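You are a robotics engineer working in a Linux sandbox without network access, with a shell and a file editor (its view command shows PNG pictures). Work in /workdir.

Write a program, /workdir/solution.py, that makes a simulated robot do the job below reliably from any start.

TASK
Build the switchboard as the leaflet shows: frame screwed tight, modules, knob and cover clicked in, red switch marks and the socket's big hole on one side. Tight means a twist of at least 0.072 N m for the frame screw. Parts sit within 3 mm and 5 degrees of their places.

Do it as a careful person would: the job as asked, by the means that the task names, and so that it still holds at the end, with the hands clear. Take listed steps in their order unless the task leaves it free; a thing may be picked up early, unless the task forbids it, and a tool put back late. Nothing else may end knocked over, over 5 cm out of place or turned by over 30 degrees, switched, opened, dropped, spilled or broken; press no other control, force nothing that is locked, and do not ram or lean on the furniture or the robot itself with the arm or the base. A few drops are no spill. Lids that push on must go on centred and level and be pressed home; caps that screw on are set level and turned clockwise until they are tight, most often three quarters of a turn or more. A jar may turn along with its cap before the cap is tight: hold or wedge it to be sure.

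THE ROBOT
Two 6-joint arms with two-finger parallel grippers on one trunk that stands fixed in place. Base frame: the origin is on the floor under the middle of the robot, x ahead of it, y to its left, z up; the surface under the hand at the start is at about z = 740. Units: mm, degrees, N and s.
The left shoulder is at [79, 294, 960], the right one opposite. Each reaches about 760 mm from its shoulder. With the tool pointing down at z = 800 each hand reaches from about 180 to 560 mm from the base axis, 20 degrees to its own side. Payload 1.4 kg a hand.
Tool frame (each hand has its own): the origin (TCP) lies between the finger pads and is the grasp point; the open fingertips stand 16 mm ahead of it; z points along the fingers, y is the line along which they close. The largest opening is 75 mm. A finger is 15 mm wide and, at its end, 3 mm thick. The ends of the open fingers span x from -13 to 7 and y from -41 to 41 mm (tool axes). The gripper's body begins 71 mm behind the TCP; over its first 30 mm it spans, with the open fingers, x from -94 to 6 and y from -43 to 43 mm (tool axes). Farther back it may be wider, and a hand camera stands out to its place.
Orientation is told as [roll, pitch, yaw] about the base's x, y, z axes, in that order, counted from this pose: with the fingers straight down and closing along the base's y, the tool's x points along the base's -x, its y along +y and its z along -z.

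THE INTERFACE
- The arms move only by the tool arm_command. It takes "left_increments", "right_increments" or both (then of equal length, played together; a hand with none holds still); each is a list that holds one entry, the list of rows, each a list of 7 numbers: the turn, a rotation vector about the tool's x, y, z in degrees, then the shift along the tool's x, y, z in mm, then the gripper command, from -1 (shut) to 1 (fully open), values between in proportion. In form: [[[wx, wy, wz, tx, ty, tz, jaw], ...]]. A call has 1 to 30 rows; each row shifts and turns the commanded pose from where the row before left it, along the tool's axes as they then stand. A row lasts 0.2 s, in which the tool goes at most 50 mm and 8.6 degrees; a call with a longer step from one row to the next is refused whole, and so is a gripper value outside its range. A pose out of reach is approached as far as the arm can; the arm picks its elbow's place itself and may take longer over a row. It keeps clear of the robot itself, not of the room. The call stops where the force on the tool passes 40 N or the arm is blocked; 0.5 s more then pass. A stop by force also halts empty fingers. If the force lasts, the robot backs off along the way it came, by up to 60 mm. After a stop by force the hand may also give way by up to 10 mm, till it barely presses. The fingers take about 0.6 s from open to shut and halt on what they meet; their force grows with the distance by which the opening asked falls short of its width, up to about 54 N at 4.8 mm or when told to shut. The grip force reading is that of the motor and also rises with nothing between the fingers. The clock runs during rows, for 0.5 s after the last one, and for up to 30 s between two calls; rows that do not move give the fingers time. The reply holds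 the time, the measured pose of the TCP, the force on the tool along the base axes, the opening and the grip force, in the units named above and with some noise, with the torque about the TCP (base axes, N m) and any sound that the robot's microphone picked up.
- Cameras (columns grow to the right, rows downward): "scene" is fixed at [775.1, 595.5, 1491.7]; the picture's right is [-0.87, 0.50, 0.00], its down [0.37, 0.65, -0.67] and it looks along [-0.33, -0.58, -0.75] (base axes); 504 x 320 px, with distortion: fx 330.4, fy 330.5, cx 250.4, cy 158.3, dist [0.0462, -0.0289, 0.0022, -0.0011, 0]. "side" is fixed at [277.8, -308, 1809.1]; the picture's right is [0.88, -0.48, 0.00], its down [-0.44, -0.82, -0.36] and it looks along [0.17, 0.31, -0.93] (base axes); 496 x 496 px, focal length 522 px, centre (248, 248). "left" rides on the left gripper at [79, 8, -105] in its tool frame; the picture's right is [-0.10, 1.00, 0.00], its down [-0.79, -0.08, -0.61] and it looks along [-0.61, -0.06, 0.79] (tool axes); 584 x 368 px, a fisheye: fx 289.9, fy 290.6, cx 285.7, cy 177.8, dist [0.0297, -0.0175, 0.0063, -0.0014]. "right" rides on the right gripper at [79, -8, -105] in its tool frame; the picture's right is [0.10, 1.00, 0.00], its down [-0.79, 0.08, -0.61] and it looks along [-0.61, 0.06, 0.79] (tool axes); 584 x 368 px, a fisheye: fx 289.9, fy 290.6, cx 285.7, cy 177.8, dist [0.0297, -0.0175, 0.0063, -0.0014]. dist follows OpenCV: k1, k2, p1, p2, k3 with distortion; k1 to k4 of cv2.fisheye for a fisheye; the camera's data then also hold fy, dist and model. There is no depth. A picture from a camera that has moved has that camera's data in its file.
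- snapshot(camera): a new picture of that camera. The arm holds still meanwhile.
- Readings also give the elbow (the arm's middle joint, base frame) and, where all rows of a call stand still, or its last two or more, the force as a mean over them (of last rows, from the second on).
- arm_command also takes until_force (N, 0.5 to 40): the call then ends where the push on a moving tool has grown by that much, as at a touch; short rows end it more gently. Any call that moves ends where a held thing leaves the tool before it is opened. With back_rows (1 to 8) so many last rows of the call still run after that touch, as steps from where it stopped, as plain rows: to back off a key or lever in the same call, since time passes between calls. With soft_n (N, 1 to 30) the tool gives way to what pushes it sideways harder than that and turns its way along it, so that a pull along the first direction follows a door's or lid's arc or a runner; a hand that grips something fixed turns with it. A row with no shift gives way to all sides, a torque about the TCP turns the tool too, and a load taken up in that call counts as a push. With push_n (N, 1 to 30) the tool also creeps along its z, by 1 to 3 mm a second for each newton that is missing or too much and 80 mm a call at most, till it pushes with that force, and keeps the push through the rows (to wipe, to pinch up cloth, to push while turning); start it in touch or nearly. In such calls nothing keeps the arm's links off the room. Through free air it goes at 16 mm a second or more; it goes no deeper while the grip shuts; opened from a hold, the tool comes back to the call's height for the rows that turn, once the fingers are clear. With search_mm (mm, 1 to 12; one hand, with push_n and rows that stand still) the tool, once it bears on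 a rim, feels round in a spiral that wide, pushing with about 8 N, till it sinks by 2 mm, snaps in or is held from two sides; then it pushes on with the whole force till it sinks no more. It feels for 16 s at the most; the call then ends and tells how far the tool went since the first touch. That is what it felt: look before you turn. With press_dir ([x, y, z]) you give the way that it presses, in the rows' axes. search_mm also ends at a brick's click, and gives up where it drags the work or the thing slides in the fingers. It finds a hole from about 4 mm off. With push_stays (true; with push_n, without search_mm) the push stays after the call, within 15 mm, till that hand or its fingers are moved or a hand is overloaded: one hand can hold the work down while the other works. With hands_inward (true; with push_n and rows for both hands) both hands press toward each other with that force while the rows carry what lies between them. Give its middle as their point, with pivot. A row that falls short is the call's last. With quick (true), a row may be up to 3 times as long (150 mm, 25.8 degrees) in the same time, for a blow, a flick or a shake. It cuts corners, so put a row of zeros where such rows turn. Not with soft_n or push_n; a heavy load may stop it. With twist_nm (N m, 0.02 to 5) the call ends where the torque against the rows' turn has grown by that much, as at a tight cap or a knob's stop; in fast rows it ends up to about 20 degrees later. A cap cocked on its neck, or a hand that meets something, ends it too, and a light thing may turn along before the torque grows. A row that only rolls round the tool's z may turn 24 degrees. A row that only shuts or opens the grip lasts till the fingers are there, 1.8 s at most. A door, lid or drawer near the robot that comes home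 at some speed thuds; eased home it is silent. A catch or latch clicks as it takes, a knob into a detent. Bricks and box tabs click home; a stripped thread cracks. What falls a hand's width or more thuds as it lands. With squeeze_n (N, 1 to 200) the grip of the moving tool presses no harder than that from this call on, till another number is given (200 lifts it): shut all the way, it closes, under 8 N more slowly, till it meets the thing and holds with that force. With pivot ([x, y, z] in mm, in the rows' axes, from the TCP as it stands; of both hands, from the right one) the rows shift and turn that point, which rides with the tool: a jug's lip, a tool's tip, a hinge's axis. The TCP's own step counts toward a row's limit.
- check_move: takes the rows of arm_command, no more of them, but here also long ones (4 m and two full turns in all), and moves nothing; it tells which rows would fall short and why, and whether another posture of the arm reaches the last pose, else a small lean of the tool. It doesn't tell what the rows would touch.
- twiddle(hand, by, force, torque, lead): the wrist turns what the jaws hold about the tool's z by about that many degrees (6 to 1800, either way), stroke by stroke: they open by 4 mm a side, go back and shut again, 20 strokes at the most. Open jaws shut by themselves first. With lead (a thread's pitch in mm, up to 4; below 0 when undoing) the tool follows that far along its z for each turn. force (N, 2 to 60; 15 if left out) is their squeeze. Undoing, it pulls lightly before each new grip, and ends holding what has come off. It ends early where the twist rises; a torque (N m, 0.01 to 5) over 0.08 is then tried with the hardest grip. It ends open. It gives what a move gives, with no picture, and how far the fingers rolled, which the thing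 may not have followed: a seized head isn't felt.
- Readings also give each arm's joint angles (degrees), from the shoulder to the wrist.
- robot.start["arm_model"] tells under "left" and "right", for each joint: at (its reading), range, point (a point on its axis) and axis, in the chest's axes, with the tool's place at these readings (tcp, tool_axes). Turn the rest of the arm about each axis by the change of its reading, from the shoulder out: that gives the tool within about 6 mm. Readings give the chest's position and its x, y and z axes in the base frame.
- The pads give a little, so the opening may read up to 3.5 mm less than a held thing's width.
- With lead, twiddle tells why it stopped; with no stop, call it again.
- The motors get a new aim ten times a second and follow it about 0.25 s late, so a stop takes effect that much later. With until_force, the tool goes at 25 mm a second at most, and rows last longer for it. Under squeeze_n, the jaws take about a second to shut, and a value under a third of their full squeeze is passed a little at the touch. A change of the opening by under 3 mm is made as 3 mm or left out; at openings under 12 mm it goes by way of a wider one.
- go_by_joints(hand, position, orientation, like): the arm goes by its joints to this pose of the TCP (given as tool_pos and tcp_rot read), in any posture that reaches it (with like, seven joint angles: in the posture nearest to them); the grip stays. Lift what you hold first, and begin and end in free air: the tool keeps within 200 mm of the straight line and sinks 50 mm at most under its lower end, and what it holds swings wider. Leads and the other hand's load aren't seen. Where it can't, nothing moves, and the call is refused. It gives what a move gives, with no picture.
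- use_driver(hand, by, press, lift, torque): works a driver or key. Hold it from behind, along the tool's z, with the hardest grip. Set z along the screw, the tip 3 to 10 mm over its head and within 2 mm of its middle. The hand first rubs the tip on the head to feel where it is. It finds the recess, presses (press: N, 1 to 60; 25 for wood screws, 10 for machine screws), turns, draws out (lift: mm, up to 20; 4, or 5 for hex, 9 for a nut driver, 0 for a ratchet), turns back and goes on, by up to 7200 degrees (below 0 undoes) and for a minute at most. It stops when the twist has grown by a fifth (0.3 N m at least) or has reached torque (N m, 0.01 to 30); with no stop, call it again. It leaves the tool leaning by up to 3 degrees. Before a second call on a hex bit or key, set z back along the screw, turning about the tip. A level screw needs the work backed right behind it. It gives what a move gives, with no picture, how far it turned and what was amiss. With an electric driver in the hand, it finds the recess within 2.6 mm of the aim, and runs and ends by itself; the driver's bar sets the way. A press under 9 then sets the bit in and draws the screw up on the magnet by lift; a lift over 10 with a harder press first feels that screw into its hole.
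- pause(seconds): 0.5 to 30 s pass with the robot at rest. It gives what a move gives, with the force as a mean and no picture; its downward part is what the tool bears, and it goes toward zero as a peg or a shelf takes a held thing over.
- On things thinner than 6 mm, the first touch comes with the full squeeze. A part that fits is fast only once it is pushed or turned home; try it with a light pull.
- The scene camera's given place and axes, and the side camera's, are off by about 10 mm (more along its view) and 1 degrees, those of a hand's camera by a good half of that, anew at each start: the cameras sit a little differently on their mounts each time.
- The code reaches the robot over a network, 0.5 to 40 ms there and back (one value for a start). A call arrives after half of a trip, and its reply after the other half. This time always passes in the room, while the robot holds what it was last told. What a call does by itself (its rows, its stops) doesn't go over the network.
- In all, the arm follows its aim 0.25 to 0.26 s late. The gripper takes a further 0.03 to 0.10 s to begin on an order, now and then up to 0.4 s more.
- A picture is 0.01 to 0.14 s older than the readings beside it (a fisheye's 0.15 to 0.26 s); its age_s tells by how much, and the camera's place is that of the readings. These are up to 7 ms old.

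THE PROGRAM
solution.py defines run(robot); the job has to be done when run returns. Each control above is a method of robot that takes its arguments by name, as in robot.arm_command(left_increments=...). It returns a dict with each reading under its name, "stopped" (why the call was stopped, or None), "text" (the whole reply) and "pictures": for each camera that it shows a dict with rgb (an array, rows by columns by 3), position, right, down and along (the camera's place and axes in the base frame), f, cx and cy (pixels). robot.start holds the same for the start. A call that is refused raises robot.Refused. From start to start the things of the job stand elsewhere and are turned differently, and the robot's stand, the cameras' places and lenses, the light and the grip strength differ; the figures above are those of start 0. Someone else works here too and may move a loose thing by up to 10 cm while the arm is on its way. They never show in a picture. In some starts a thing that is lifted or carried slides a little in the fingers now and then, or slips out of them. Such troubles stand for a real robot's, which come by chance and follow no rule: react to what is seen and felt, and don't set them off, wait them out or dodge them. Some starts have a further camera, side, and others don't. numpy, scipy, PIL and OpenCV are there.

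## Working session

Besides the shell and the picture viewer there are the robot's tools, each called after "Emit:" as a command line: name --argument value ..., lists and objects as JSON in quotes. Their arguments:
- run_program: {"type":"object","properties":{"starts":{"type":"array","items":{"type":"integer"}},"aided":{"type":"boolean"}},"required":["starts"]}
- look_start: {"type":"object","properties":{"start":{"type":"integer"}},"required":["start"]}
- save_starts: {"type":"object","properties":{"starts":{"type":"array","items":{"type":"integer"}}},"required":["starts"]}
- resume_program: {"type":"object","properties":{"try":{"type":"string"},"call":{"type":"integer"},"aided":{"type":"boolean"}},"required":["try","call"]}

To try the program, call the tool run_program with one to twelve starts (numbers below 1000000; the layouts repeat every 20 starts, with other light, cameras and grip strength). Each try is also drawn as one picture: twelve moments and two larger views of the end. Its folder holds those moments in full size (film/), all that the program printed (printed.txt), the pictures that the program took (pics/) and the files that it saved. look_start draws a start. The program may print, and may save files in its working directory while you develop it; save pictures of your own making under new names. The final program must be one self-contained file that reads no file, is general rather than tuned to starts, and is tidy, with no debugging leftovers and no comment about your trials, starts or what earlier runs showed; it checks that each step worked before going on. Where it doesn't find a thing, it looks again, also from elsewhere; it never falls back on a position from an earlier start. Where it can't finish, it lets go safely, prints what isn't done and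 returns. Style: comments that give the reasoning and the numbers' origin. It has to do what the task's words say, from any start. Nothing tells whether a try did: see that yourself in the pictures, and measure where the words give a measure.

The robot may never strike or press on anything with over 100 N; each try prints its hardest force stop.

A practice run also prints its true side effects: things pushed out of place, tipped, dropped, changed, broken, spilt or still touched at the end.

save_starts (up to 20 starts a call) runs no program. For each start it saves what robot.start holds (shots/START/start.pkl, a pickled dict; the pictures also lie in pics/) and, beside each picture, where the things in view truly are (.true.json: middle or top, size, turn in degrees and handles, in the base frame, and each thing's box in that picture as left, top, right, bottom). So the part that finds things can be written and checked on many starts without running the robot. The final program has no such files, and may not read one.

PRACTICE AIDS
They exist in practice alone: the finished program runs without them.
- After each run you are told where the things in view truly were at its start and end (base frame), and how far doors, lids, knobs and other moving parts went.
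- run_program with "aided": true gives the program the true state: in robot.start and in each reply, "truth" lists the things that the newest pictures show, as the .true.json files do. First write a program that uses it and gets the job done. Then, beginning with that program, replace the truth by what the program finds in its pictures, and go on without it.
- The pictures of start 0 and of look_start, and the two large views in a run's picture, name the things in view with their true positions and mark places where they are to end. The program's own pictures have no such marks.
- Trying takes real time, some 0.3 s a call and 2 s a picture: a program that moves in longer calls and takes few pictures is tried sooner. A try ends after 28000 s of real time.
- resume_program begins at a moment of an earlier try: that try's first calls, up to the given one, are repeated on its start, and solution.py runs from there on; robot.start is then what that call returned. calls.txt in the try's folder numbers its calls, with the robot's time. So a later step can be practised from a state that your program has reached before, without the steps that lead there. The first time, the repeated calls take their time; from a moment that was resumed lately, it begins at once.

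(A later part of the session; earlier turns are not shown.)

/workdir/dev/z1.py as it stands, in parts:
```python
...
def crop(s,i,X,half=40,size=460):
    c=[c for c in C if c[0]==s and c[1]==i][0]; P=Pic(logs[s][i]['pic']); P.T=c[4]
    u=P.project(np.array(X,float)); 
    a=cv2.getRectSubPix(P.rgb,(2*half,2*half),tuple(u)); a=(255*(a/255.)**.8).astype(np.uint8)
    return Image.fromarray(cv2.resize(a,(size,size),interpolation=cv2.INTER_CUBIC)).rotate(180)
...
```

```bash
cd /workdir && cat runs/053_start203/printed.txt; ls runs/053_start203; ls runs/053_start203/pics | wc -l; sed -n 300,420p runs/053_start203/calls.txt | cut -c1-170
```

```text
Trouble with tightening the right screw: the fingers do not get hold of the head
Trouble with tightening the right screw: the fingers do not get hold of the head
Trouble with tightening the right screw: the fingers do not get hold of the head
Trouble with tightening the right screw: the fingers do not get hold of the head
Not done: tightening the right screw; fitting the fuse in slot 1; fitting the indicator in slot 2; fitting the switch in slot 3; fitting the switch in slot 4; fitting the switch in slot 5; fitting the switch in slot 6; fitting the bell in slot 7; fitting the dimmer in slot 8; fitting the socket in slot 9; fitting the knob; fitting the cover.
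calls.txt
film
film.png
pics
printed.txt
solution.py
146
300 496.9 s arm_command
301 498.4 s arm_command
302 499.8 s arm_command
303 503.9 s arm_command
304 504.6 s arm_command
305 505.9 s arm_command
306 508.1 s arm_command
307 508.8 s arm_command
308 508.9 s snapshot
309 509.8 s arm_command
310 510.5 s arm_command
311 512.1 s arm_command
312 513.4 s arm_command
313 517.4 s arm_command
314 518.1 s arm_command
315 519.5 s arm_command
316 521.6 s arm_command
317 522.3 s arm_command
318 522.4 s snapshot
319 523.3 s arm_command
320 524.0 s arm_command
321 525.6 s arm_command
322 526.9 s arm_command
323 531.1 s arm_command
324 531.8 s arm_command
325 533.2 s arm_command
326 535.3 s arm_command
327 536.1 s arm_command
328 536.1 s snapshot
329 537.7 s arm_command
330 538.4 s arm_command
331 539.7 s arm_command
332 540.7 s arm_command
333 541.8 s arm_command
334 542.6 s arm_command
335 543.4 s arm_command
336 544.1 s arm_command
337 544.8 s arm_command
338 546.4 s arm_command
339 547.1 s arm_command
340 548.4 s arm_command
341 549.2 s arm_command
342 549.2 s snapshot
343 550.3 s arm_command
344 553.6 s arm_command
345 557.6 s arm_command
346 558.3 s arm_command
347 559.5 s arm_command
348 560.2 s arm_command
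349 560.2 s snapshot
350 564.2 s arm_command
351 564.9 s arm_command
352 564.9 s snapshot
353 569.2 s arm_command
354 570.0 s arm_command
355 570.0 s snapshot
356 571.5 s arm_command
357 572.7 s arm_command
358 573.7 s arm_command
359 574.6 s arm_command
360 575.9 s arm_command
361 585.1 s arm_command
362 585.9 s arm_command
363 587.2 s arm_command
364 593.7 s arm_command
365 594.5 s arm_command
366 594.5 s snapshot
367 595.5 s arm_command
368 596.2 s arm_command
369 597.6 s arm_command
370 598.9 s arm_command
371 607.2 s arm_command
372 608.0 s arm_command
373 609.3 s arm_command
374 615.7 s arm_command
375 616.5 s arm_command
376 616.5 s snapshot
377 617.5 s arm_command
378 618.2 s arm_command
379 619.6 s arm_command
380 620.9 s arm_command
381 629.6 s arm_command
382 630.3 s arm_command
383 632.5 s arm_command
384 638.9 s arm_command
385 639.6 s arm_command
386 639.6 s snapshot
387 641.3 s arm_command
388 642.6 s arm_command
389 643.4 s arm_command
390 644.6 s arm_command
391 651.2 s arm_command
392 653.3 s arm_command
393 654.1 s arm_command
394 655.3 s arm_command
395 656.0 s arm_command
396 656.0 s snapshot
397 659.9 s arm_command
398 660.6 s arm_command
399 660.6 s snapshot
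400 665.0 s arm_command
401 665.7 s arm_command
402 665.7 s snapshot
403 667.2 s arm_command
404 668.3 s arm_command
405 669.0 s arm_command
406 669.8 s arm_command
407 670.9 s arm_command
408 672.3 s arm_command
409 681.3 s arm_command
410 682.0 s arm_command
411 683.4 s arm_command
412 689.8 s arm_command
413 690.6 s arm_command
414 690.6 s snapshot
415 691.6 s arm_command
416 692.3 s arm_command
417 693.7 s arm_command
418 695.0 s arm_command
419 703.2 s arm_command
420 704.0 s arm_command
```

View /workdir/runs/053_start203/film.png

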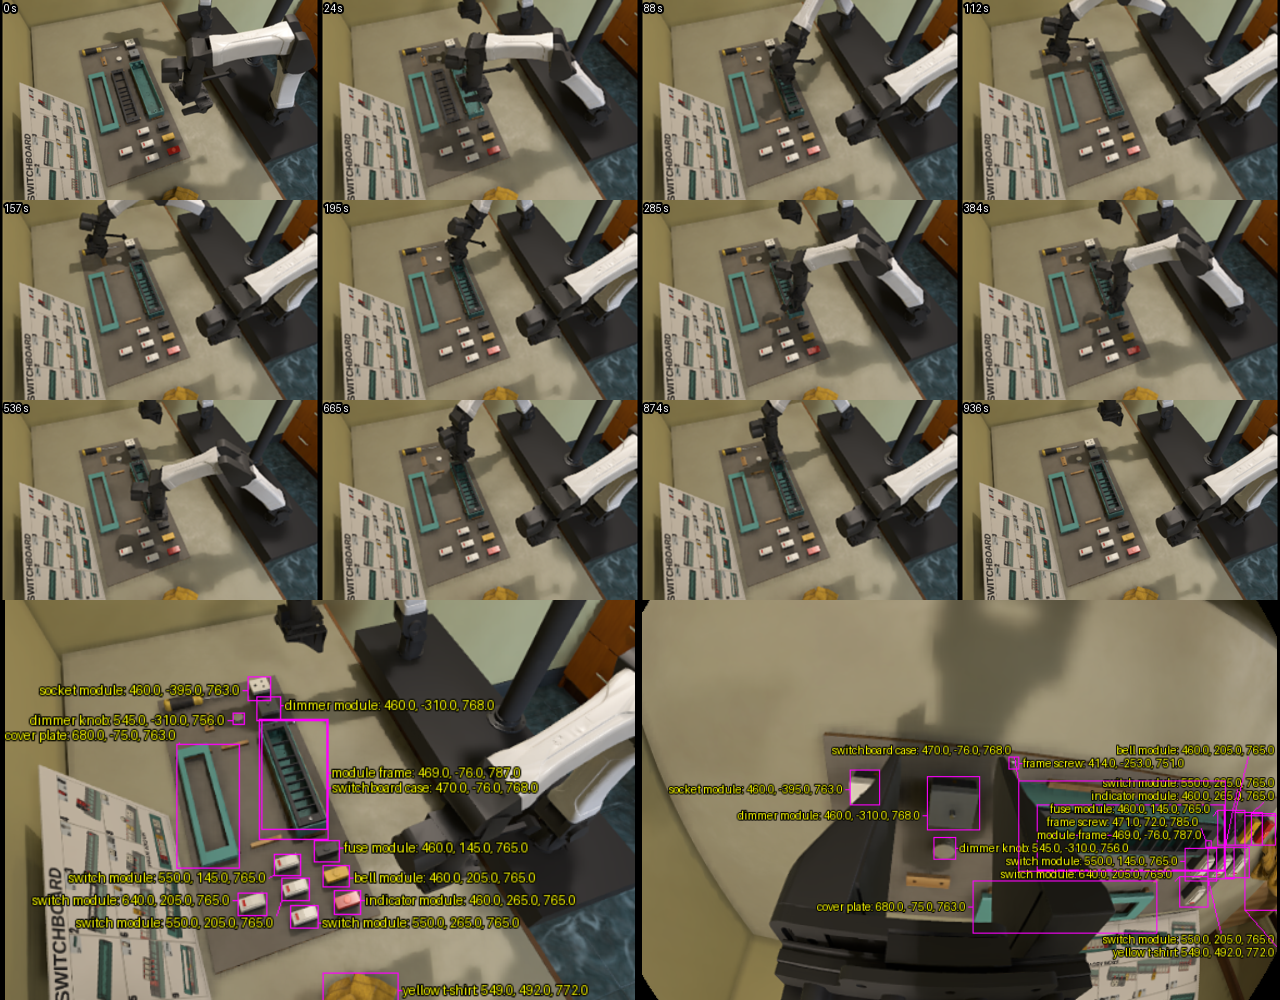

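```bash
cd /workdir && sed -n 1590,1957p solution.py
```

```text
                arm.ease()
                arm.grip(min(WIDE_OPEN, arm.width + 10))
                arm.rise(30)


# ----------------------------------------------------------------------------
# The leaflet's steps
# ----------------------------------------------------------------------------

# The modules in the leaflet's order, and the middles of their slots along the frame.
LAYOUT = [('fuse', 125), ('indicator', 100), ('switch', 75), ('switch', 50), ('switch', 25),
          ('switch', 0), ('bell', -25), ('dimmer', -62.5), ('socket', -112.5)]
CASE_RIM = 40.0
SCREW_DEPTH = 12.5  # a loose screw sinks this far into the frame, and then has 5 mm to go
STROKE = 210.0      # degrees; the wrist rolls 118 each way
STROKES = 16        # at a pitch of 0.8 mm, the 5 mm take eleven
TWIST = 0.09        # N m: a quarter more than tight
FIRM_STROKES = 3    # against slipping pads: the first gains some 20 degrees, the others a few
ATTEMPTS, PRESSES = 4, 3
# The height of what the fingers press on, where it is not a module's cap.
PRESS_HEIGHTS = {'switch': 33.5, 'knob': 14.3, 'cover': COVER_TOP}

ASKEW = spread(0.6, 0.4, 3, 1, 3, 0.5)         # a module that is part way in its slot
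SEATED = spread(0.5, 0.5, 0.5, 0.4, 0.4, 0.3)  # a part that has snapped in


def nearer_way(seat, part):
    """A seat that takes a part either way round, turned as is nearer to the part's pose."""
    return seat @ upright(0, 0, 0, 180 * (abs(between(seat, part)[5]) > 90))


class Job(Handling):
    """The steps of the leaflet."""

    waiting = None    # a part that has been set on its place, but has not snapped in yet
    snaps_before = 0  # how many had been heard when it was taken

    def steps(self):
        """What is to be done, in order.  A step that went wrong can be taken again."""
        screws = [('left', 1), ('right', -1)]
        steps = [('finding the parts', self.survey), ('seating the frame', self.seat_frame)]
        steps += [(f'setting the {name} screw', partial(self.set_screw, side))
                  for name, side in screws]
        steps += [(f'tightening the {name} screw', partial(self.tighten, side))
                  for name, side in screws]
        steps += [(f'fitting the {kind} in slot {number}', partial(self.fit_module, kind, y))
                  for number, (kind, y) in enumerate(LAYOUT, 1)]
        return steps + [('fitting the knob', self.fit_knob), ('fitting the cover', self.fit_cover)]

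    def attempt(self, name, step):
        """Take a step, if need be several times.  Returns whether it is done."""
        for _ in range(ATTEMPTS):
            try:
                step()
                return True
            except (*TROUBLES, self.robot.Refused) as trouble:
                print(f'Trouble with {name}: {trouble}')
            self.recover()
        return False

    def recover(self):
        """Clear the hands; if that goes wrong too, it is tried again from where it got to."""
        for _ in range(ATTEMPTS):
            try:
                return self.clear_hands()
            except (*TROUBLES, self.robot.Refused) as trouble:
                print(f'Trouble with clearing the hands: {trouble}')
        for arm in self.arms:
            if arm.held is not None:
                self.release(arm)

    def on_frame(self, x, y, z):
        """A place on the frame, that far over its top."""
        return self.one('frame').pose @ pose((x, y, FRAME_HEIGHT + z))

    def mount(self, arm, where, covariance):
        """Let go of the held thing, which is expected there, and look at it from above."""
        thing = arm.held
        self.release(arm)
        thing.pose = where
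        self.scene.put(thing, covariance)
        self.built.append(thing)
        self.withdraw(arm)

    # -- the frame and its screws

    def seat_frame(self):
        """Lay the frame on the case's bosses, and see that it lies flat there."""
        frame, case = self.loose('frame'), self.one('case')

        def place(z):
            return nearer_way(case.pose @ pose((0, 0, z)), frame.pose)

        # The fingers go into the slots beside the middle one and close on its two ribs.
        arm, grip = self.choose(self.nearer_first(frame.pose), either_way(-3, 0, 0.5),
                                frame.pose, place(BOSS_TOP))
        self.pick(arm, frame, grip, 27.4)
        self.insert(arm, lambda: place(CASE_RIM))
        self.creep(arm, place(BOSS_TOP) @ inverse(frame.grip), (1, 0))
        self.mount(arm, place(BOSS_TOP), spread(1, 1, 2, 1, 2, 0.4))
        corners = apply(inverse(place(BOSS_TOP)) @ frame.pose, frame.shape.corners)
        if frame.quality < SEEN or np.abs(corners - frame.shape.corners).max() > 3:
            self.built.remove(frame)
            raise Trouble('the frame does not lie flat in the case')

    def hole(self, side):
        """The mouth of a screw hole, turned as the base frame is."""
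        mouth = self.on_frame(0, side * HOLE_Y, 0)
        return mouth @ upright(0, 0, 0, -yaw_of(mouth))

    def set_screw(self, side):
        """Stand a screw in its hole, by its head."""
        # The screws are too small to be searched for, but they stand in a block.
        if len(self.scene.of_kind('screw')) == sum(part.kind == 'screw' for part in self.built):
            block = self.loose('block').pose
            for y in 20, -20:
                self.scene.put(Thing('screw', upright(*apply(block, (0, y, 0)))),
                               spread(1, 1, 0.5, 1, 1, 0.1))
        screw = self.loose('screw')
        arm, grip = self.choose(self.nearer_first(screw.pose),
                                [grasp(-1.5, 0, 14.5, lean) for lean in LEANS],
                                screw.pose, self.hole(side))
        self.pick(arm, screw, grip, 9)
        self.insert(arm, lambda: self.hole(side), 6)
        # Under the frame comes the hole in the case; feeling for it draws the frame in line.
        self.sink(arm, self.hole(side), SCREW_DEPTH - 2)
        self.mount(arm, raised(self.hole(side), -SCREW_DEPTH), spread(0.5, 0.5, 2, 1, 1, 0.1))

    def tighten(self, side):
        """Turn the screw by its head.  The screwdriver is too long for the arms to stand it on
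        the far screw, and the fingers give twice the twist that is needed."""
        screw = min(self.scene.of_kind('screw'), key=lambda s: distance(s.pose, self.hole(side)))
        arm = self.nearer_first(screw.pose)[0]
        away = self.hole(side)[:3, 3] - arm.chain.points[0]
        middle = np.degrees(np.arctan2(away[1], away[0]))
        first, last = middle + STROKE / 2, middle - STROKE / 2

        def tool(yaw, z):
            return raised(self.hole(side) @ upright(0, 0, 0, yaw) @ grip, z)

        def arc(start, end, z, pace=7.8):
            count = int(abs(end - start) / pace) + 2
            return [tool(yaw, z) for yaw in np.linspace(start, end, count)]

        grips = [grasp(-1.5, 0, 0, lean) for lean in LEANS]
        grip = next((grip for grip in grips if all(
            arm.has_room(raised(self.hole(side) @ upright(0, 0, 0, yaw) @ grip, 25), 8)
            for yaw in np.linspace(first, last, 9))), grips[-1])

        def tip_height():
            return apply(inverse(self.hole(side)) @ arm.pose, FINGER_TIP)[2]

        def stroke(degrees, pace, **stop):
            """Take the head, turn it, let go and roll back.  Returns whether the twist rose."""
            for _ in range(3):
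                # The seated head is 4 mm high: the pads ride up off it unless kept on the frame.
                self.creep(arm, tool(first, 0), (2, 0.7))
                arm.sweep([tool(first, 0)] * 2, push=3)
                levels.append(tip_height())
                arm.grip(0, squeeze_n=200)
                reply = arm.sweep(arc(first, first - degrees, 0, pace), push=3, **stop)
                held = arm.width > 6
                arm.ease()
                arm.grip(22)
                now = between(tool(middle, 0), arm.pose)[3:] @ tool(middle, 0)[2, :3] + middle
                arm.sweep(arc(now, first, 3))
                arm.rest()
                self.scene.loosen([screw], spread(0.1, 0.1, 0.7, 0.1, 0.1, 0.1))
                self.look_again(arm)
                if held:
                    return 'torque' in (reply['stopped'] or '')
            raise Trouble('the fingers do not get hold of the head')

        # Looks from three sides tell how the tool swerves as the wrist rolls.
        arm.open_to(22)
        self.close_in(arm, lambda: tool(last, 0), (25,))
        for start, end in (last, middle), (middle, first):
            arm.sweep(arc(start, end, 25))
            arm.rest()
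            self.scene.look(arm)
        self.creep(arm, tool(first, 0), (12, 6))

        # Friction in the wrist can feign a stop on twist, so a slow stroke must confirm it.
        levels = []
        for _ in range(STROKES):
            if stroke(STROKE, 7.8, twist_nm=TWIST) and stroke(45, 3, twist_nm=TWIST):
                break
        # The twist is read from the motors, and may be off by half.  So the pads serve as a
        # clutch: they slip at about 0.14 N m, which is twice tight and does not strip the thread.
        for _ in range(FIRM_STROKES):
            stroke(45, 3)

        # A cocked screw stops too.  The shut fingers feel whether the head is down.
        arm.rise(20)
        arm.grip(0)
        self.creep(arm, tool(first, 0), (14, 11, 9, 7, 5.5, 4))
        arm.sweep([tool(first, np.median(levels) + SCREW_TOP - SCREW_SHANK)] * 2, push=3)
        gap = tip_height() - np.median(levels) - (SCREW_TOP - SCREW_SHANK)
        arm.ease()
        screw.pose = raised(self.hole(side), max(gap, 0) - SCREW_SHANK)
        self.scene.put(screw, SEATED)
        self.withdraw(arm)
        if gap > 1.5:
            raise Trouble(f'the head stands {gap:.1f} mm over the frame')

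    # -- the push fits

    def fit(self, put, seat, opening):
        """Set a part with put(), and press it with the fingers that far apart until it snaps
        in at seat(part).  An unsnapped part lies only a millimetre high, so the sound tells."""
        if self.waiting is None:
            self.snaps_before = self.snaps
            put()
            self.waiting = self.built[-1]
        part = self.waiting
        for _ in range(PRESSES):
            if self.snaps > self.snaps_before:
                break
            self.check_place(part, seat)
            height = PRESS_HEIGHTS.get(part.kind, CAP_TOP)
            top = apply(inverse(seat(part)) @ part.pose, (0, 0, height))
            arm = self.touch(lambda: seat(part) @ pose(top), opening)
            if norm((seat(part) - part.pose)[:2, 3]) > 2:  # the bevels catch it from 1.5 mm off
                self.drag(arm, (seat(part) - part.pose)[:3, 3])
            self.bear_down(arm)
            if self.snaps > self.snaps_before:
                part.pose = seat(part)
                self.scene.put(part, SEATED)
            else:
                self.scene.put(part, ASTRAY)
            self.withdraw(arm)
        # A part that sits low and level after more than any catch takes went in unheard.
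        off = between(seat(part), part.pose)
        level = part.quality >= SEEN and norm(off[:3]) < 1.5 and norm(off[3:5]) < 2
        if self.snaps == self.snaps_before and not level:
            raise Trouble(f'the {part.kind} does not snap in')
        self.waiting = None

    def check_place(self, part, seat):
        """A part that is not on its place is not pressed, but taken for loose again."""
        seen = part.quality >= SEEN + 0.15 or self.find_again(part)
        off = between(seat(part), part.pose)
        if not seen or norm(off[:2]) > 12 or norm(off[3:]) > 20:
            self.built.remove(part)
            self.waiting = None
            raise Trouble(f'the {part.kind} is not on its place')

    def slot(self, y, module):
        """Where a module's foot belongs.  Marks and big hole all face the frame's +x."""
        seat = self.on_frame(0, y, -CORE_HEIGHT)
        return seat if module.kind in ('switch', 'socket') else nearer_way(seat, module.pose)

    def find_latches(self, dimmer):
        """The dimmer is nearly square; the ends are told by the brass latches on its core."""
        arm = self.nearer_first(dimmer.pose)[0]
        self.stand_over(arm, *dimmer.pose[:3, 3] + [-25, 0, 85], WIDE_OPEN)
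        picture = self.scene.look(arm)
        eye = apply(inverse(dimmer.pose), picture.pose[:3, 3])
        facing = 90 * round(np.degrees(np.arctan2(eye[1], eye[0])) / 90)
        face = dimmer.pose @ upright(0, 0, 0, facing)
        places = [[(22.2, y, z) for z in (5, 6.5, 8)] for y in (0, -8, 8)]
        yellow = log_colour(sample(picture.rgb, picture.project(apply(face, places))))[..., 2]
        latch = yellow[0].max() - yellow[1:].mean() > 0.17  # about 0.4 with a latch, else 0.02
        if dimmer.quality >= SEEN and latch != (facing % 180 == 0):
            dimmer.pose = dimmer.pose @ upright(0, 0, 0, 90)
            self.scene.put(dimmer, STANDING)

    def set_module(self, kind, y):
        """Stand a module in the slot at y."""
        module = self.loose(kind)
        if kind == 'dimmer':
            self.find_latches(module)

        def rim():
            return raised(self.slot(y, module), CORE_HEIGHT)

        # The fingers hold the cap by its long sides, as the latches are on the ends.
        arm, grip = self.choose(self.nearer_first(module.pose), either_way(-2, 0, 22.5),
                                module.pose, rim())
        self.pick(arm, module, grip, 2 * module.shape.most[1])
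        # At a depth of 6 mm the module comes to rest on its latches.
        self.insert(arm, rim, 4)
        self.mount(arm, raised(rim(), -6), ASKEW)

    def fit_module(self, kind, y):
        # Pressed at one point a module wedges like a drawer, so there is a finger near each end.
        self.fit(partial(self.set_module, kind, y), partial(self.slot, y), 32)

    def knob_seat(self, knob):
        """Where the knob's foot belongs.  It has no mark, so it keeps the turn that it had."""
        return upright(*apply(self.one('dimmer').pose, (0, 0, CAP_TOP + 1)), yaw_of(knob.home))

    def set_knob(self):
        """Put the knob half way down the dimmer's shaft."""
        knob = self.loose('knob')

        def rim():
            return raised(self.knob_seat(knob), SHAPES['dimmer'].most[2] - CAP_TOP - 0.5)

        arm, grip = self.choose(self.nearer_first(knob.pose), either_way(-2, 0, 3.5),
                                knob.pose, rim())
        self.pick(arm, knob, grip, 28)
        self.insert(arm, rim)
        self.sink(arm, rim(), 5)
        self.mount(arm, raised(self.knob_seat(knob), 1.5), spread(0.5, 0.5, 1.5, 1, 1, 0.1))

    def fit_knob(self):
        self.fit(self.set_knob, self.knob_seat, 10)

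    def cover_seat(self, cover):
        return nearer_way(self.on_frame(0, 0, 0), cover.pose)

    def set_cover(self):
        """Lay the cover on the case, with the modules in its window."""
        cover = self.loose('cover')
        ends = np.array([(0, side * COVER_END, 0) for side in SIDES])

        def goal():
            return self.cover_seat(cover) @ inverse(cover.grip)

        def beside():
            """How far either end lies beside its place."""
            off = apply(inverse(self.cover_seat(cover)) @ cover.pose, ends) - ends
            return np.abs(off[:, :2]).max()

        # The cover is wider than the jaws, but light enough to be held by a strip at its end.
        grips = [upright(0, 0, 0, yaw) @ grasp(-12, side * COVER_END, 3.5, lean)
                 for lean in LEANS for yaw in (0, 180) for side in SIDES]
        arm, grip = self.choose(self.arms, grips, cover.pose, self.cover_seat(cover))
        self.pick(arm, cover, grip, 28.3, spread(0.4, 0.3, 0.4, 3, 3, 1))
        # The finger in the window must stay over the modules' caps.  From there the cover
        # drops, so it has to be within the millimetre that its window has to spare.
        drop = CAP_TOP - CORE_HEIGHT + 2.5 - apply(inverse(cover.grip), FINGER_TIP)[2]
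        self.close_in(arm, goal, (40, 26, drop + 6))
        for _ in range(3):
            self.creep(arm, goal(), (drop + 3, drop + 1))
            for _ in range(TRIES):
                self.scene.carry_along(arm, arm.pose)
                if beside() < 0.6 or arm.lead > TOUCH:
                    break
                arm.nudge(raised(goal(), drop))
            arm.rest()
            self.scene.look(arm)
            if beside() < 0.8 or arm.lead > TOUCH:
                break
        self.mount(arm, raised(cover.pose, 1 - between(self.cover_seat(cover), cover.pose)[2]),
                   spread(1, 1, 1, 0.4, 1, 0.4))

    def fit_cover(self):
        # The catches are at the middle: the open fingers stand on both long strips there.
        self.fit(self.set_cover, self.cover_seat, 60)


def run(robot):
    """Take the steps in order until one fails; end with both hands empty and clear."""
    job = Job(robot)
    steps = job.steps()
    try:
        while steps and job.attempt(*steps[0]):
            steps.pop(0)
    finally:
        job.recover()
        for arm in job.arms:
            job.attempt(f'parking the {arm.name} arm', partial(job.park, arm))
        if steps:
            print('Not done: ' + '; '.join(name for name, _ in steps) + '.')
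        else:
            print('The switchboard is built.')
```

```bash
cd /workdir && grep snapshot runs/053_start203/calls.txt | tr '\n' ';' ; echo; ls runs/053_start203/pics | grep png | tr '\n' ' '
```

```text
4 5.7 s snapshot;7 12.3 s snapshot;10 15.7 s snapshot;13 18.7 s snapshot;17 25.0 s snapshot;20 28.2 s snapshot;23 31.1 s snapshot;26 33.6 s snapshot;32 71.6 s snapshot;35 74.1 s snapshot;44 81.8 s snapshot;50 86.9 s snapshot;53 89.1 s snapshot;69 101.6 s snapshot;75 108.5 s snapshot;78 111.1 s snapshot;87 118.4 s snapshot;93 125.1 s snapshot;96 127.4 s snapshot;116 143.3 s snapshot;122 150.8 s snapshot;125 153.2 s snapshot;134 160.9 s snapshot;140 166.7 s snapshot;143 169.0 s snapshot;165 197.5 s snapshot;172 208.7 s snapshot;175 213.6 s snapshot;178 218.4 s snapshot;190 244.9 s snapshot;200 269.4 s snapshot;210 294.4 s snapshot;220 318.6 s snapshot;230 343.1 s snapshot;240 368.1 s snapshot;250 393.8 s snapshot;260 418.1 s snapshot;270 443.3 s snapshot;280 467.6 s snapshot;289 482.7 s snapshot;298 495.2 s snapshot;308 508.9 s snapshot;318 522.4 s snapshot;328 536.1 s snapshot;342 549.2 s snapshot;349 560.2 s snapshot;352 564.9 s snapshot;355 570.0 s snapshot;366 594.5 s snapshot;376 616.5 s snapshot;386 639.6 s snapshot;396 656.0 s snapshot;399 660.6 s snapshot;402 665.7 s snapshot;414 690.6 s snapshot;424 712.5 s snapshot;434 735.2 s snapshot;444 751.6 s snapshot;447 756.2 s snapshot;450 760.9 s snapshot;462 785.0 s snapshot;472 808.5 s snapshot;482 830.9 s snapshot;492 847.2 s snapshot;495 851.9 s snapshot;498 856.6 s snapshot;510 881.5 s snapshot;520 902.5 s snapshot;530 924.3 s snapshot;
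000_left.png 000_right.png 000_scene.png 000_side.png 005_right.png 009_right.png 012_right.png 016_right.png 021_left.png 024_left.png 028_left.png 031_left.png 039_right.png 042_right.png 052_right.png 059_right.png 063_right.png 081_right.png 088_right.png 091_right.png 102_right.png 109_right.png 112_right.png 134_right.png 141_right.png 144_right.png 154_right.png 161_right.png 164_right.png 189_right.png 197_left.png 200_left.png 204_left.png 217_left.png 229_left.png 240_left.png 251_left.png 262_left.png 273_left.png 284_left.png 295_left.png 306_left.png 317_left.png 327_left.png 336_left.png 347_left.png 357_left.png 368_left.png 382_left.png 389_right.png 393_right.png 396_right.png 407_right.png 418_right.png 429_right.png 439_right.png 442_right.png 446_right.png 458_right.png 469_right.png 479_right.png 490_right.png 493_right.png 496_right.png 508_right.png 519_right.png 530_right.png 540_right.png 543_right.png 546_right.png 559_right.png 569_right.png 580_right.png 
```

```bash
cd /workdir && grep -n "^class \|^def \|    def " solution.py | sed -n 1,200p | awk '{printf "%s | ", $0}' | sed 's/    def /./g'; echo; sed -n 1235,1592p solution.py
```

```text
19:class Trouble(Exception): | 33:def turn(degrees): | 38:def angles(matrix): | 43:def pose(place=(0, 0, 0), axes=None): | 51:def upright(x, y, z, yaw=0.0): | 55:def inverse(frame): | 59:def apply(frame, points): | 63:def moved(frame, step): | 68:def between(start, end): | 74:def carried(frame, other): | 80:def raised(frame, height): | 84:def yaw_of(frame): | 88:def norm(vector): | 92:def spread(*sigmas): | 117:def shaded(material, face): | 122:class Shape: | 129:.__init__(self, boxes=(), cylinders=(), pitch=1.0): | 144:._box_edges(self): | 163:._rims(self): | 171:.inside(self, points): | 179:.edges(self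, eye): | 191:.hit(self, eye, rays): | 236:def module(material, width=24, boxes=(), cylinders=()): | 295:def hand_hit(tool, width, eye, rays): | 315:def sample(image, pixels): | 328:class Picture: | 331:.__init__(self, data): | 348:.project(self, points, camera=None): | 366:.rays(self, pixels): | 382:.shows(self, pixels): | 389:.hand_distance(self, rays): | 393:.cast(self, rays, things): | 405:.slopes(self, pixels, normals, reach): | 414:def peaks(steps, values, keep=4): | 424:def nearest_peak(offsets, strengths, sigma): | 431:class Outline: | 434:.__init__(self, picture, thing, scene, gap=2.5, most=450): | 470:.search(self, reach): | 480:.match(self, sigma): | 485:.matched(self): | 489:.gains(self, frame): | 497:.gains_of(self, mover): | 504:def rough_fit(outlines, mover, covariance, count=2400): | 533:def fine_fit(outlines, movers, priors, covariance, sigmas): | 552:def fit_mount(pictures, nominal): | 560:.outline(picture, mount): | 617:def hand_axes(lean, yaw=0.0): | 622:class Chain: | 625:.__init__(self, start, name): | 636:.forward(self, joints): | 647:.solve(self, goal, joints=None, forward=None): | 664:class Arm: | 668:.__init__(self, robot, name): | 684:.take(self, reply): | 686:    .value(key): | 695:.listen(self, reply): | 701:.nearness(self, reading): | 706:.forward(self, joints, error=None): | 718:.pose(self): | 721:.camera_gains(self): | 728:.joints_for(self, goal): | 734:.outward(self, goal, length): | 739:.has_room(self, goal, margin=12.0): | 743:.drawn_in(self, goal): | 748:.reading_for(self, goal): | 756:.send(self, aims, **options): | 775:.line(start, end, pace): | 784:.move(self, goal, pace=32.0): | 794:.nudge(self, goal, pace=5.0, **options): | 799:.sweep(self, goals, push=0.0, **options): | 804:.rise(self, height): | 814:.lead(self): | 818:.ease(self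): | 824:.pushing(self, aim, force, point): | 835:.open_to(self, width): | 839:.grip(self, width, **options): | 843:.hold(self, thing, grip, play): | 849:.has_lost(self): | 852:.let_go(self): | 857:.rest(self): | 861:.picture(self): | 900:class Thing: | 903:.__init__(self, kind, where): | 909:.about_pads(self, covariance): | 914:.hit(self, eye, rays): | 917:.covers(self, points, margin=0.0): | 923:def log_colour(rgb): | 928:def likeness(pictures, thing, scene): | 950:class Plan: | 955:.__init__(self, picture): | 966:.at(self, z): | 976:.candidates(self, kind, others, count): | 995:    .agreement(seen): | 1002:    .merit(cells, yaw): | 1039:def fit_alone(pictures, thing, scene, covariance, prior=None): | 1050:class Scene: | 1053:.__init__(self, arms): | 1060:.enter(self, owner, covariance): | 1069:.put(self, thing, covariance): | 1075:.forget(self, thing): | 1079:.loosen(self, things, covariance): | 1085:.of_kind(self, kind): | 1088:.carry_along(self, arm, tool): | 1092:.look(self, arm, picture=None): | 1106:    .link(things): | 1116:    .outlines(things, gap=2.5): | 1121:    .blur(found, mover, covariance): | 1169:.fit_held(self, picture, held, tool): | 1188:.spot(self, pictures, wanted, rough=False): | 1221:.missing(self, wanted): | 1225:.search(self, pictures, wanted): | 1230:.search_case(self, arm, picture): | 1266:def grasp(x, y, z, lean, yaw=0.0): | 1272:def either_way(x, y, z): | 1277:def distance(first, second): | 1281:def lowest(arm, tool): | 1289:class Handling: | 1292:.__init__(self, robot): | 1299:.snaps(self): | 1302:.one(self, kind): | 1305:.nearer_first(self, place): | 1311:.travel_height(self): | 1316:.go(self, arm, goal): | 1327:.park(self, arm): | 1332:.travel(self, arm, goal): | 1337:.close_in(self, arm, goal, heights): | 1345:.creep(self, arm, goal, heights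): | 1351:.look_again(self, arm): | 1356:.withdraw(self, arm, height=25): | 1362:.stand_over(self, arm, x, y, z, opening): | 1370:.survey(self): | 1396:.search(self, wanted, near=None): | 1413:.find_again(self, thing): | 1427:.loose(self, kind): | 1439:.choose(self, arms, grips, *places): | 1449:.pick(self, arm, thing, grip, width, play=GRIPPED): | 1480:.release(self, arm, more=10): | 1488:.feel_around(self, arm, point, reach): | 1497:.sink(self, arm, rim, depth, reach=4.5): | 1502:    .height(): | 1514:.insert(self, arm, rim, depth=3): | 1518:    .goal(): | 1534:.touch(self, where, opening): | 1544:.drag(self, arm, shift): | 1554:.bear_down(self, arm): | 1571:.put_back(self, arm): | 1580:.clear_hands(self): | 1616:def nearer_way(seat, part): | 1621:class Job(Handling): | 1627:.steps(self): | 1639:.attempt(self, name, step): | 1650:.recover(self): | 1661:.on_frame(self, x, y, z): | 1665:.mount(self, arm, where, covariance): | 1676:.seat_frame(self): | 1680:    .place(z): | 1695:.hole(self, side): | 1700:.set_screw(self, side): | 1718:.tighten(self, side): | 1727:    .tool(yaw, z): | 1730:    .arc(start, end, z, pace=7.8): | 1739:    .tip_height(): | 1742:    .stroke(degrees, pace, **stop): | 1797:.fit(self, put, seat, opening): | 1828:.check_place(self, part, seat): | 1837:.slot(self, y, module): | 1842:.find_latches(self, dimmer): | 1857:.set_module(self, kind, y): | 1863:    .rim(): | 1874:.fit_module(self, kind, y): | 1878:.knob_seat(self, knob): | 1882:.set_knob(self): | 1886:    .rim(): | 1896:.fit_knob(self): | 1899:.cover_seat(self, cover): | 1902:.set_cover(self): | 1907:    .goal(): | 1910:    .beside(): | 1938:.fit_cover(self): | 1943:def run(robot): | 
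            self.put(case, spread(0.1, 0.1, 0.1, 0.02, 0.02, 0.02))
            self.put(Thing('rails', flat), spread(1, 1, 0.1, 0.1, 0.1, 0.3))
            self.loosen(self.things, spread(20, 20, 0, 0, 0, 4))
            self.look(arm, picture)


# ----------------------------------------------------------------------------
# Finding, picking, inserting and pressing
# ----------------------------------------------------------------------------

SMALL_THINGS = {'fuse': 1, 'indicator': 1, 'switch': 4, 'bell': 1, 'dimmer': 1, 'socket': 1,
                'knob': 1, 'block': 1}
LONG_THINGS = {'frame': 1, 'cover': 1}
# Places of the left tool, mirrored for the right one, from which its camera overlooks that
# half of the table, with an opening each: the fingers then hide something else every time.
VIEWS = ((440, 80, 920, 75), (450, 170, 910, 40), (460, 280, 910, 75), (560, 280, 855, 10))
MORE_VIEWS = ((540, 150, 870, 75), (470, 370, 915, 10), (330, 300, 920, 75), (330, 100, 920, 10))
LEANS = range(0, 55, 5)  # a leaning hand reaches farther: 4 mm a degree
HEADROOM = 42.0  # over the highest part; the arm hangs 13 mm under its aim and dips as it goes
TOUCH = 10.0     # mm of lead: about 3 N more than friction takes
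PRESS = 30.0     # N; a push fit takes up to about 25
TRIES = 6

# How far things move unseen, in mm and degrees along and about their own axes.
NUDGED = spread(4, 4, 0, 0, 0, 3)             # a loose thing since it was last seen
GRIPPED = spread(0.4, 0.2, 0.4, 0.7, 3, 0.5)  # about the pads, as they close
LET_GO = spread(1.5, 1.5, 1.5, 2, 2, 2)       # as the pads open
ASTRAY = spread(5, 5, 4, 4, 6, 3)             # a thing that is not seen where it was let go
JOSTLED = spread(0.7, 0.7, 0, 0, 0, 0.2)      # the case has play between its rails


def grasp(x, y, z, lean, yaw=0.0):
    """The tool's pose on a thing, with the middle between the fingertips at that point."""
    axes = hand_axes(lean, yaw)
    return pose(np.array([x, y, z]) - axes @ FINGER_TIP, axes)


def either_way(x, y, z):
    """Grasps for a thing that may lie either way round, the most upright ones first."""
    return [upright(0, 0, 0, yaw) @ grasp(x, y, z, lean) for lean in LEANS for yaw in (0, 180)]


def distance(first, second):
    return norm(first[:3, 3] - second[:3, 3])


def lowest(arm, tool):
    """The height of the lowest point of the fingers and of what they hold."""
    points = [FINGER_TIP]
    if arm.held is not None:
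        points += list(apply(arm.held.grip, arm.held.shape.corners))
    return apply(tool, points)[:, 2].min()


class Handling:
    """What the two arms can do with the things of the scene."""

    def __init__(self, robot):
        self.robot = robot
        self.left, self.right = self.arms = Arm(robot, 'left'), Arm(robot, 'right')
        self.scene = Scene(self.arms)
        self.built = []  # the parts that are in the case

    @property
    def snaps(self):
        return self.left.snaps + self.right.snaps

    def one(self, kind):
        return self.scene.of_kind(kind)[0]

    def nearer_first(self, place):
        """The arms; the nearer one reaches better, is stiffer and presses harder."""
        return sorted(self.arms, key=lambda arm: norm(place[:3, 3] - arm.chain.points[0]))

    # -- getting about

    def travel_height(self):
        tops = [apply(thing.pose, thing.shape.corners)[:, 2].max()
                for thing in self.scene.things if thing.grip is None]
        return max([BOARD_TOP + 45] + tops) + HEADROOM

    def go(self, arm, goal):
        """Rise, go across, and come down on goal."""
        arm.parked = False
        way = [arm.pose, goal]
        gaps = [self.travel_height() - lowest(arm, tool) for tool in way]
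        way = [arm.drawn_in(raised(tool, gap)) for tool, gap in zip(way, gaps) if gap > 3]
        for tool in way + [goal]:
            # A light arm that sticks for a moment is taken for blocked; it gets a second go.
            if arm.move(tool)['stopped'] and arm.move(tool, pace=16)['stopped']:
                raise Trouble(f'the {arm.name} arm was stopped: {arm.reply["stopped"]}')

    def park(self, arm):
        if not arm.parked:
            self.go(arm, pose((300, arm.side * 330, 930), hand_axes(0)))
            arm.parked = True

    def travel(self, arm, goal):
        """Go there with the other arm out of the way."""
        self.park(self.left if arm is self.right else self.right)
        self.go(arm, goal)

    def close_in(self, arm, goal, heights):
        """Come down on a goal, which is asked for anew after a look from each height."""
        self.travel(arm, arm.drawn_in(raised(goal(), heights[0] + 8)))
        for height in heights:
            arm.nudge(raised(goal(), height))
            arm.rest()
            self.scene.look(arm)

    def creep(self, arm, goal, heights):
        """Come down through these heights over goal; a touch on the way ends it."""
        for height in heights:
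            if arm.nudge(raised(goal, height))['stopped'] or arm.lead > TOUCH:
                return

    def look_again(self, arm):
        """Look after the hand has been at the case."""
        self.scene.loosen([self.one('case'), *self.built], JOSTLED)
        return self.scene.look(arm)

    def withdraw(self, arm, height=25):
        arm.rise(height)
        self.look_again(arm)

    # -- finding

    def stand_over(self, arm, x, y, z, opening):
        """Bring the tool there, as upright as the arm's reach allows."""
        lean = next((lean for lean in LEANS
                     if arm.joints_for(pose((x + 15, y, z), hand_axes(lean))) is not None), 35)
        arm.open_to(opening)
        self.travel(arm, arm.drawn_in(pose((x, y, z), hand_axes(lean))))
        arm.rest()

    def survey(self):
        """Look over the board with both hands, and find the things and the cameras' errors."""
        pictures = []
        for arm in self.right, self.left:
            first = Picture(self.robot.start['pictures'][arm.name])
            first.width, own = self.robot.start[f'{arm.name}_grip_width'], []
            for x, y, z, opening in VIEWS + MORE_VIEWS:
                if len(own) >= len(VIEWS) and self.scene.things:
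                    break
                self.stand_over(arm, x, arm.side * y, z, opening)
                picture = arm.picture()
                own.append(picture)
                if len(own) <= 2:
                    arm.mount = fit_mount([first] + own, arm.given_mount)
                    picture.pose, picture.mount = arm.pose @ arm.mount, arm.mount
                if self.scene.things:
                    self.scene.look(arm, picture)
                else:
                    self.scene.search_case(arm, picture)
                if self.scene.things:
                    self.scene.search([picture], SMALL_THINGS)
                    pictures.append(self.scene.look(arm, picture))
        if not self.scene.things:
            raise Trouble('the case is not to be seen')
        self.scene.search(pictures, LONG_THINGS)

    def search(self, wanted, near=None):
        """Look from one place after another, first near a given one, till nothing is missing."""
        views = [(arm, x, arm.side * y, z, opening) for arm in self.arms
                 for x, y, z, opening in MORE_VIEWS + VIEWS]
        if near is not None:
            x, y = near[:2, 3]
            views.sort(key=lambda view: norm(np.array(view[1:3]) - [x - 40, y]))
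        pictures = []
        for view in views:
            if not self.scene.missing(wanted):
                return
            self.stand_over(*view)
            pictures.append(self.scene.look(view[0]))
            self.scene.search(pictures[-3:], wanted)
        if self.scene.missing(wanted):
            raise Trouble(f'not to be seen: {", ".join(self.scene.missing(wanted))}')

    def find_again(self, thing):
        """Look for a thing round the place where it should be.  Returns whether it is seen."""
        expected = thing.pose
        for offset in (-25, 0, 85), (-50, 30, 110), (-50, -30, 110):
            arm = self.nearer_first(expected)[0]
            self.stand_over(arm, *expected[:3, 3] + offset, WIDE_OPEN)
            thing.pose = expected
            self.scene.put(thing, ASTRAY)
            self.scene.look(arm)
            if thing.quality >= SEEN + 0.1:
                return True
        self.scene.forget(thing)
        return False

    def loose(self, kind):
        """The loose thing of that kind that is nearest to the case."""
        counts = {**SMALL_THINGS, **LONG_THINGS}
        if kind in counts:
            self.search({kind: counts[kind]}, self.scene.last_seen.get(kind))
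        things = [thing for thing in self.scene.of_kind(kind) if thing not in self.built]
        if not things:
            raise Trouble(f'no loose {kind} is to be seen')
        return min(things, key=lambda thing: distance(thing.pose, self.one('case').pose))

    # -- picking and placing

    def choose(self, arms, grips, *places):
        """The first grip, and an arm, with which a thing is reached at all these places, with
        room to come down on them from above."""
        for grip in grips:
            for arm in arms:
                if all(arm.has_room(raised(place @ grip, height))
                       for place in places for height in (0, 50)):
                    return arm, grip
        raise Trouble('no arm reaches both the part and its place')

    def pick(self, arm, thing, grip, width, play=GRIPPED):
        """Take a thing that is that wide at the grip, and see how it sits in the fingers."""
        arm.open_to(width + 15)
        self.scene.loosen([thing], NUDGED * (0.1 if thing.kind == 'screw' else 1))
        self.travel(arm, arm.drawn_in(raised(thing.pose @ grip, 53)))
        for height in 45, 20:
            arm.nudge(raised(thing.pose @ grip, height))
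            arm.rest()
            self.scene.look(arm)
            if thing.quality < SEEN:
                self.scene.forget(thing)
                raise Trouble(f'the {thing.kind} is no longer where it was')
        # Now and then the joints stick and then jump by some millimetres.
        for _ in range(3):
            self.creep(arm, thing.pose @ grip, (12, 6, 3, 1, 0))
            off = between(grip, inverse(thing.pose) @ arm.pose)
            if norm(off[:3]) < 3:
                break
            arm.ease()
            arm.rise(22)
            self.scene.look(arm)
        else:
            raise Trouble(f'the fingers do not get to their place on the {thing.kind}')
        arm.grip(0, squeeze_n=200)
        if not width - 4.5 < arm.width < width + 2:
            raise Trouble(f'the fingers closed to {arm.width} mm on the {thing.kind}')
        # The pads centre the thing between them and turn it square to their faces.
        arm.hold(thing, inverse(moved(grip, off * [1, 0, 1, 0, 1, 0])), play)
        arm.rise(25)
        self.scene.look(arm)

    def release(self, arm, more=10):
        """Stop pushing, and open by that much."""
        thing = arm.held
        arm.ease()
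        arm.let_go()
        self.scene.put(thing, LET_GO)
        arm.grip(arm.width + more)

    def feel_around(self, arm, point, reach):
        """Slide a point of the tool over a rim under a light push, in a spiral out and back.
        The tool trails its aim by some millimetres, so it circles less widely than that."""
        middle = arm.pushing(raised(arm.aim, arm.lead - 3), 1.5, point)
        t = np.linspace(0, 1, 60)
        radius, phase = reach * np.sin(np.pi * t) ** 0.7, 2 * np.pi * 7.5 * t
        arm.send([pose((x, y, 0)) @ middle
                  for x, y in zip(radius * np.cos(phase), radius * np.sin(phase))])

    def sink(self, arm, rim, depth, reach=4.5):
        """Lower the held thing, feeling for the way if it meets something.  Returns whether its
        foot has got that deep under rim."""
        goal = rim @ inverse(arm.held.grip)

        def height():
            return between(rim, arm.pose @ arm.held.grip)[2]

        beyond = -depth - 1.5
        self.creep(arm, goal, [*np.arange(beyond, height() - 2, 1.8)[::-1], beyond])
        if height() > -depth:
            arm.ease()
            arm.nudge(raised(goal, height()))
            self.feel_around(arm, arm.held.grip[:3, 3], reach)
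            self.creep(arm, goal, (beyond, beyond))
        return height() < -depth

    def insert(self, arm, rim, depth=3):
        """Bring the held thing's foot that deep into the opening whose mouth is at rim()."""
        thing = arm.held

        def goal():
            return rim() @ inverse(thing.grip)

        self.close_in(arm, goal, (24, 12))
        for attempt in range(TRIES):
            if self.sink(arm, rim(), depth, 4.5 + attempt % 3 * 1.5):
                return
            arm.ease()
            arm.rise(17 + depth)
            arm.nudge(raised(goal(), 11))
            arm.rest()
            self.look_again(arm)
        raise Trouble(f'the {thing.kind} does not go in')

    # -- pressing

    def touch(self, where, opening):
        """Set the two fingertips on where(), that far apart along its x, so that they keep the
        part level.  Leaning by 15 degrees they lie under the soft wrist, which suits a push."""
        tips = [grasp(0, 0, 0, lean, yaw) for lean in LEANS if lean >= 15 for yaw in (90, -90)]
        arm, tip = self.choose(self.nearer_first(where())[:1], tips, where())
        arm.open_to(opening)
        self.close_in(arm, lambda: where() @ tip, (12,))
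        self.creep(arm, where() @ tip, (6, 3, 1, -1))
        return arm

    def drag(self, arm, shift):
        """Draw what lies under the fingertips along by that level shift.  The pads give and
        skid, so they go half as far again."""
        goal = pose(1.5 * shift * [1, 1, 0]) @ arm.pose
        for _ in range(2 * TRIES):
            goal[2, 3] = arm.pose[2, 3] + (arm.lead - TOUCH) / 2
            if norm((goal - arm.pose)[:2, 3]) < 0.7 or arm.nudge(goal)['stopped']:
                break
        arm.ease()

    def bear_down(self, arm):
        """Push straight down with the fingertips until something snaps, and ease off again.
        The push grows only while the part does not yield."""
        start = raised(arm.aim, max(0.0, arm.lead - 3))
        first, snaps = apply(arm.pose, FINGER_TIP), self.snaps
        force, gone = 4.0, np.zeros(3)
        while force <= PRESS and self.snaps == snaps and gone[2] > -30:
            # The aim follows the tool as it sinks, and counters its drift to the side.
            aim = arm.pushing(pose(gone * [-1, -1, 1] - [0, 0, 1]) @ start, force, FINGER_TIP)
            if arm.send(arm.line(arm.aim, aim, 8) + [aim])['stopped']:
                return
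            before, gone = gone, apply(arm.pose, FINGER_TIP) - first
            force += 2.6 * (before[2] - gone[2] < 2)
        arm.send(arm.line(arm.aim, raised(start, gone[2] + 0.1 * force), 16))

    # -- when a step has gone wrong

    def put_back(self, arm):
        """Return the held thing to where it was picked up."""
        thing = arm.held
        self.close_in(arm, lambda: thing.home @ inverse(thing.grip), (30, 18))
        if thing.kind == 'screw':  # it stands in a hole of the block
            self.insert(arm, lambda: raised(thing.home, SHAPES['block'].most[2]))
        self.creep(arm, thing.home @ inverse(thing.grip), (12, 8, 5, 3, 1.5, 0))
        self.release(arm)

    def clear_hands(self):
        """Leave both hands empty and in free air."""
        for arm in self.arms:
            if arm.held is not None and arm.has_lost():
                self.scene.forget(arm.let_go())
            if arm.held is not None:
                arm.ease()
                arm.rise(20)
                self.put_back(arm)
            if not arm.parked:
                arm.ease()
                arm.grip(min(WIDE_OPEN, arm.width + 10))
                arm.rise(30)
```

```bash
cd /workdir && cat > dev/mont.py <<'E'
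import sys
from PIL import Image, ImageDraw
run=sys.argv[1]; names=sys.argv[2:]
ims=[]
for n in names:
    im=Image.open(f'runs/{run}/pics/{n}.png').convert('RGB').crop((190,90,400,290)).resize((420,400),Image.LANCZOS)
    ImageDraw.Draw(im).text((4,4),n,fill='yellow'); ims.append(im)
W=3; H=(len(ims)+W-1)//W
M=Image.new('RGB',(420*W,400*H))
for i,im in enumerate(ims): M.paste(im,(420*(i%W),400*(i//W)))
M.save('dev/m.png')
E
python3 dev/mont.py 053_start203 144_right 154_right 161_right 164_right 189_right 389_right 396_right 407_right 418_right; sed -n 140,168p runs/053_start203/calls.txt | tr '\n' ';'; sed -n 750,868p solution.py
```

```text
140 166.7 s snapshot;141 168.2 s arm_command;142 169.0 s arm_command;143 169.0 s snapshot;144 170.0 s arm_command;145 170.8 s arm_command;146 171.5 s arm_command;147 172.2 s arm_command;148 173.0 s arm_command;149 173.7 s arm_command;150 174.4 s arm_command;151 175.2 s arm_command;152 175.9 s arm_command;153 176.6 s arm_command;154 177.3 s arm_command;155 178.1 s arm_command;156 184.6 s arm_command;157 191.1 s arm_command;158 191.9 s arm_command;159 192.6 s arm_command;160 193.3 s arm_command;161 194.1 s arm_command;162 195.4 s arm_command;163 196.7 s arm_command;164 197.4 s arm_command;165 197.5 s snapshot;166 198.6 s arm_command;167 200.5 s arm_command;168 206.1 s arm_command;        if joints is None:
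            raise Trouble(f'the {self.name} arm does not reach {goal[:3, 3].round().tolist()}')
        return self.chain.forward(joints)[0]

    # -- moving

    def send(self, aims, **options):
        """Command these poses, one a row."""
        for first in range(0, len(aims), 30):
            rows, last = [], self.aim
            for aim in aims[first:first + 30]:
                step = between(last, aim).round(1)  # the robot takes tenths
                rows.append([*step[3:].tolist(), *step[:3].tolist(), self.jaw])
                last = moved(last, step)
            self.take(self.robot.arm_command(**{f'{self.name}_increments': [rows]}, **options))
            self.aim = last
            if self.reply['stopped']:  # a stop sets the aim to where the tool is
                self.aim, self.adrift = self.reading, True
            if self.held is not None and self.has_lost():
                raise Trouble(f'the {self.held.kind} has slipped out of the fingers')
            if self.reply['stopped']:
                break
        return self.reply

    @staticmethod
    def line(start, end, pace):
        """Poses from start to end, eased at both ends and about pace mm apart."""
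        shift, twist = end[:3, 3] - start[:3, 3], between(start, end)[3:]
        count = int(np.ceil(max(1, norm(shift) / min(pace, ROW_SHIFT / 1.5),
                                1.5 * norm(twist) / ROW_TURN)))
        t = np.arange(1, count + 1) / count
        return [pose(start[:3, 3] + s * shift, start[:3, :3] @ turn(s * twist))
                for s in t * t * (3 - 2 * t)]

    def move(self, goal, pace=32.0):
        """Go to a pose.  Friction leaves the tool up to 5 mm short."""
        end, joints = self.reading_for(goal), self.joints_for(goal)
        if abs(joints[5] - self.joints[5]) < 120:
            return self.send(self.line(self.aim, end, pace))
        # The wrist does not roll all the way round, so the shorter way may be barred.
        half = self.chain.forward((joints + self.joints) / 2)[0]
        half[:3, 3] = (self.aim[:3, 3] + end[:3, 3]) / 2
        return self.send(self.line(self.aim, half, pace) + self.line(half, end, pace))

    def nudge(self, goal, pace=5.0, **options):
        """Go a short way to goal.  The aim keeps its lead, which friction will need again."""
        aim = self.reading_for(goal) @ inverse(self.reading) @ self.aim
        return self.send(self.line(self.aim, aim, pace), **options)

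    def sweep(self, goals, push=0.0, **options):
        """Go through poses that lie no more than a row apart, pushing down with the fingers."""
        aims = [self.pushing(self.reading_for(goal), push, FINGER_TIP) for goal in goals]
        return self.send(self.line(self.aim, aims[0], 5) + aims[1:], **options)

    def rise(self, height):
        """Go straight up into free air.  After a stop under load the tool springs back from its
        aim by a centimetre; here the aim is found again, as the tool trails it by some 6 mm."""
        adrift, self.adrift = self.adrift, False
        self.move(self.drawn_in(raised(self.pose, height + 8 * adrift)), pace=8)
        self.rest()
        if adrift:
            self.aim = raised(self.reading, 6)

    @property
    def lead(self):
        """How far the aim lies under the tool: up to 6 mm on the way down, more at a touch."""
        return self.reading[2, 3] - self.aim[2, 3]

    def ease(self):
        """Stop pushing: the aim comes back to within what the joints' friction holds."""
        lead = between(self.reading, self.aim)
        if self.lead > 3 or norm(lead[:3]) > 6:
            self.send(self.line(self.aim, moved(self.reading, lead * 2.5 / norm(lead[:3])), 16))

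    def pushing(self, aim, force, point):
        """That aim, led on so that the soft joints push a point of the tool straight down."""
        joints = self.chain.solve(aim)[0]
        tool, gains = self.forward(joints)
        down = np.array([0, 0, -force])
        moment = np.cross(tool[:3, :3] @ point, down)
        torques = (np.degrees(down @ gains[:3]) + moment @ gains[3:]) / 1000
        return self.chain.forward(joints + np.degrees(torques / STIFFNESS))[0]

    # -- the hand

    def open_to(self, width):
        """Set the opening for the rows to come."""
        self.jaw = float(np.clip(2 * width / WIDE_OPEN - 1, -1, 1))

    def grip(self, width, **options):
        self.open_to(width)
        return self.send([self.aim] * 3, **options)

    def hold(self, thing, grip, play):
        """Note that the thing is held at grip, give or take play about the pads."""
        self.held, self.held_width = thing, self.width
        thing.home, thing.grip = thing.pose, grip
        thing.grip_covariance = thing.about_pads(play)

    def has_lost(self):
        return self.width < 0.4 * self.held_width

    def let_go(self):
        thing, self.held = self.held, None
        thing.pose, thing.grip = self.pose @ thing.grip, None
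        return thing

    def rest(self):
        """Stand still for a moment: a picture is up to a quarter of a second old."""
        return self.send([self.aim])

    def picture(self):
        reply = self.listen(self.robot.snapshot(camera=self.name))
        picture = Picture(reply['pictures'][self.name])
        picture.pose, picture.mount, picture.width = self.pose @ self.mount, self.mount, self.width
        return picture


# ----------------------------------------------------------------------------
```

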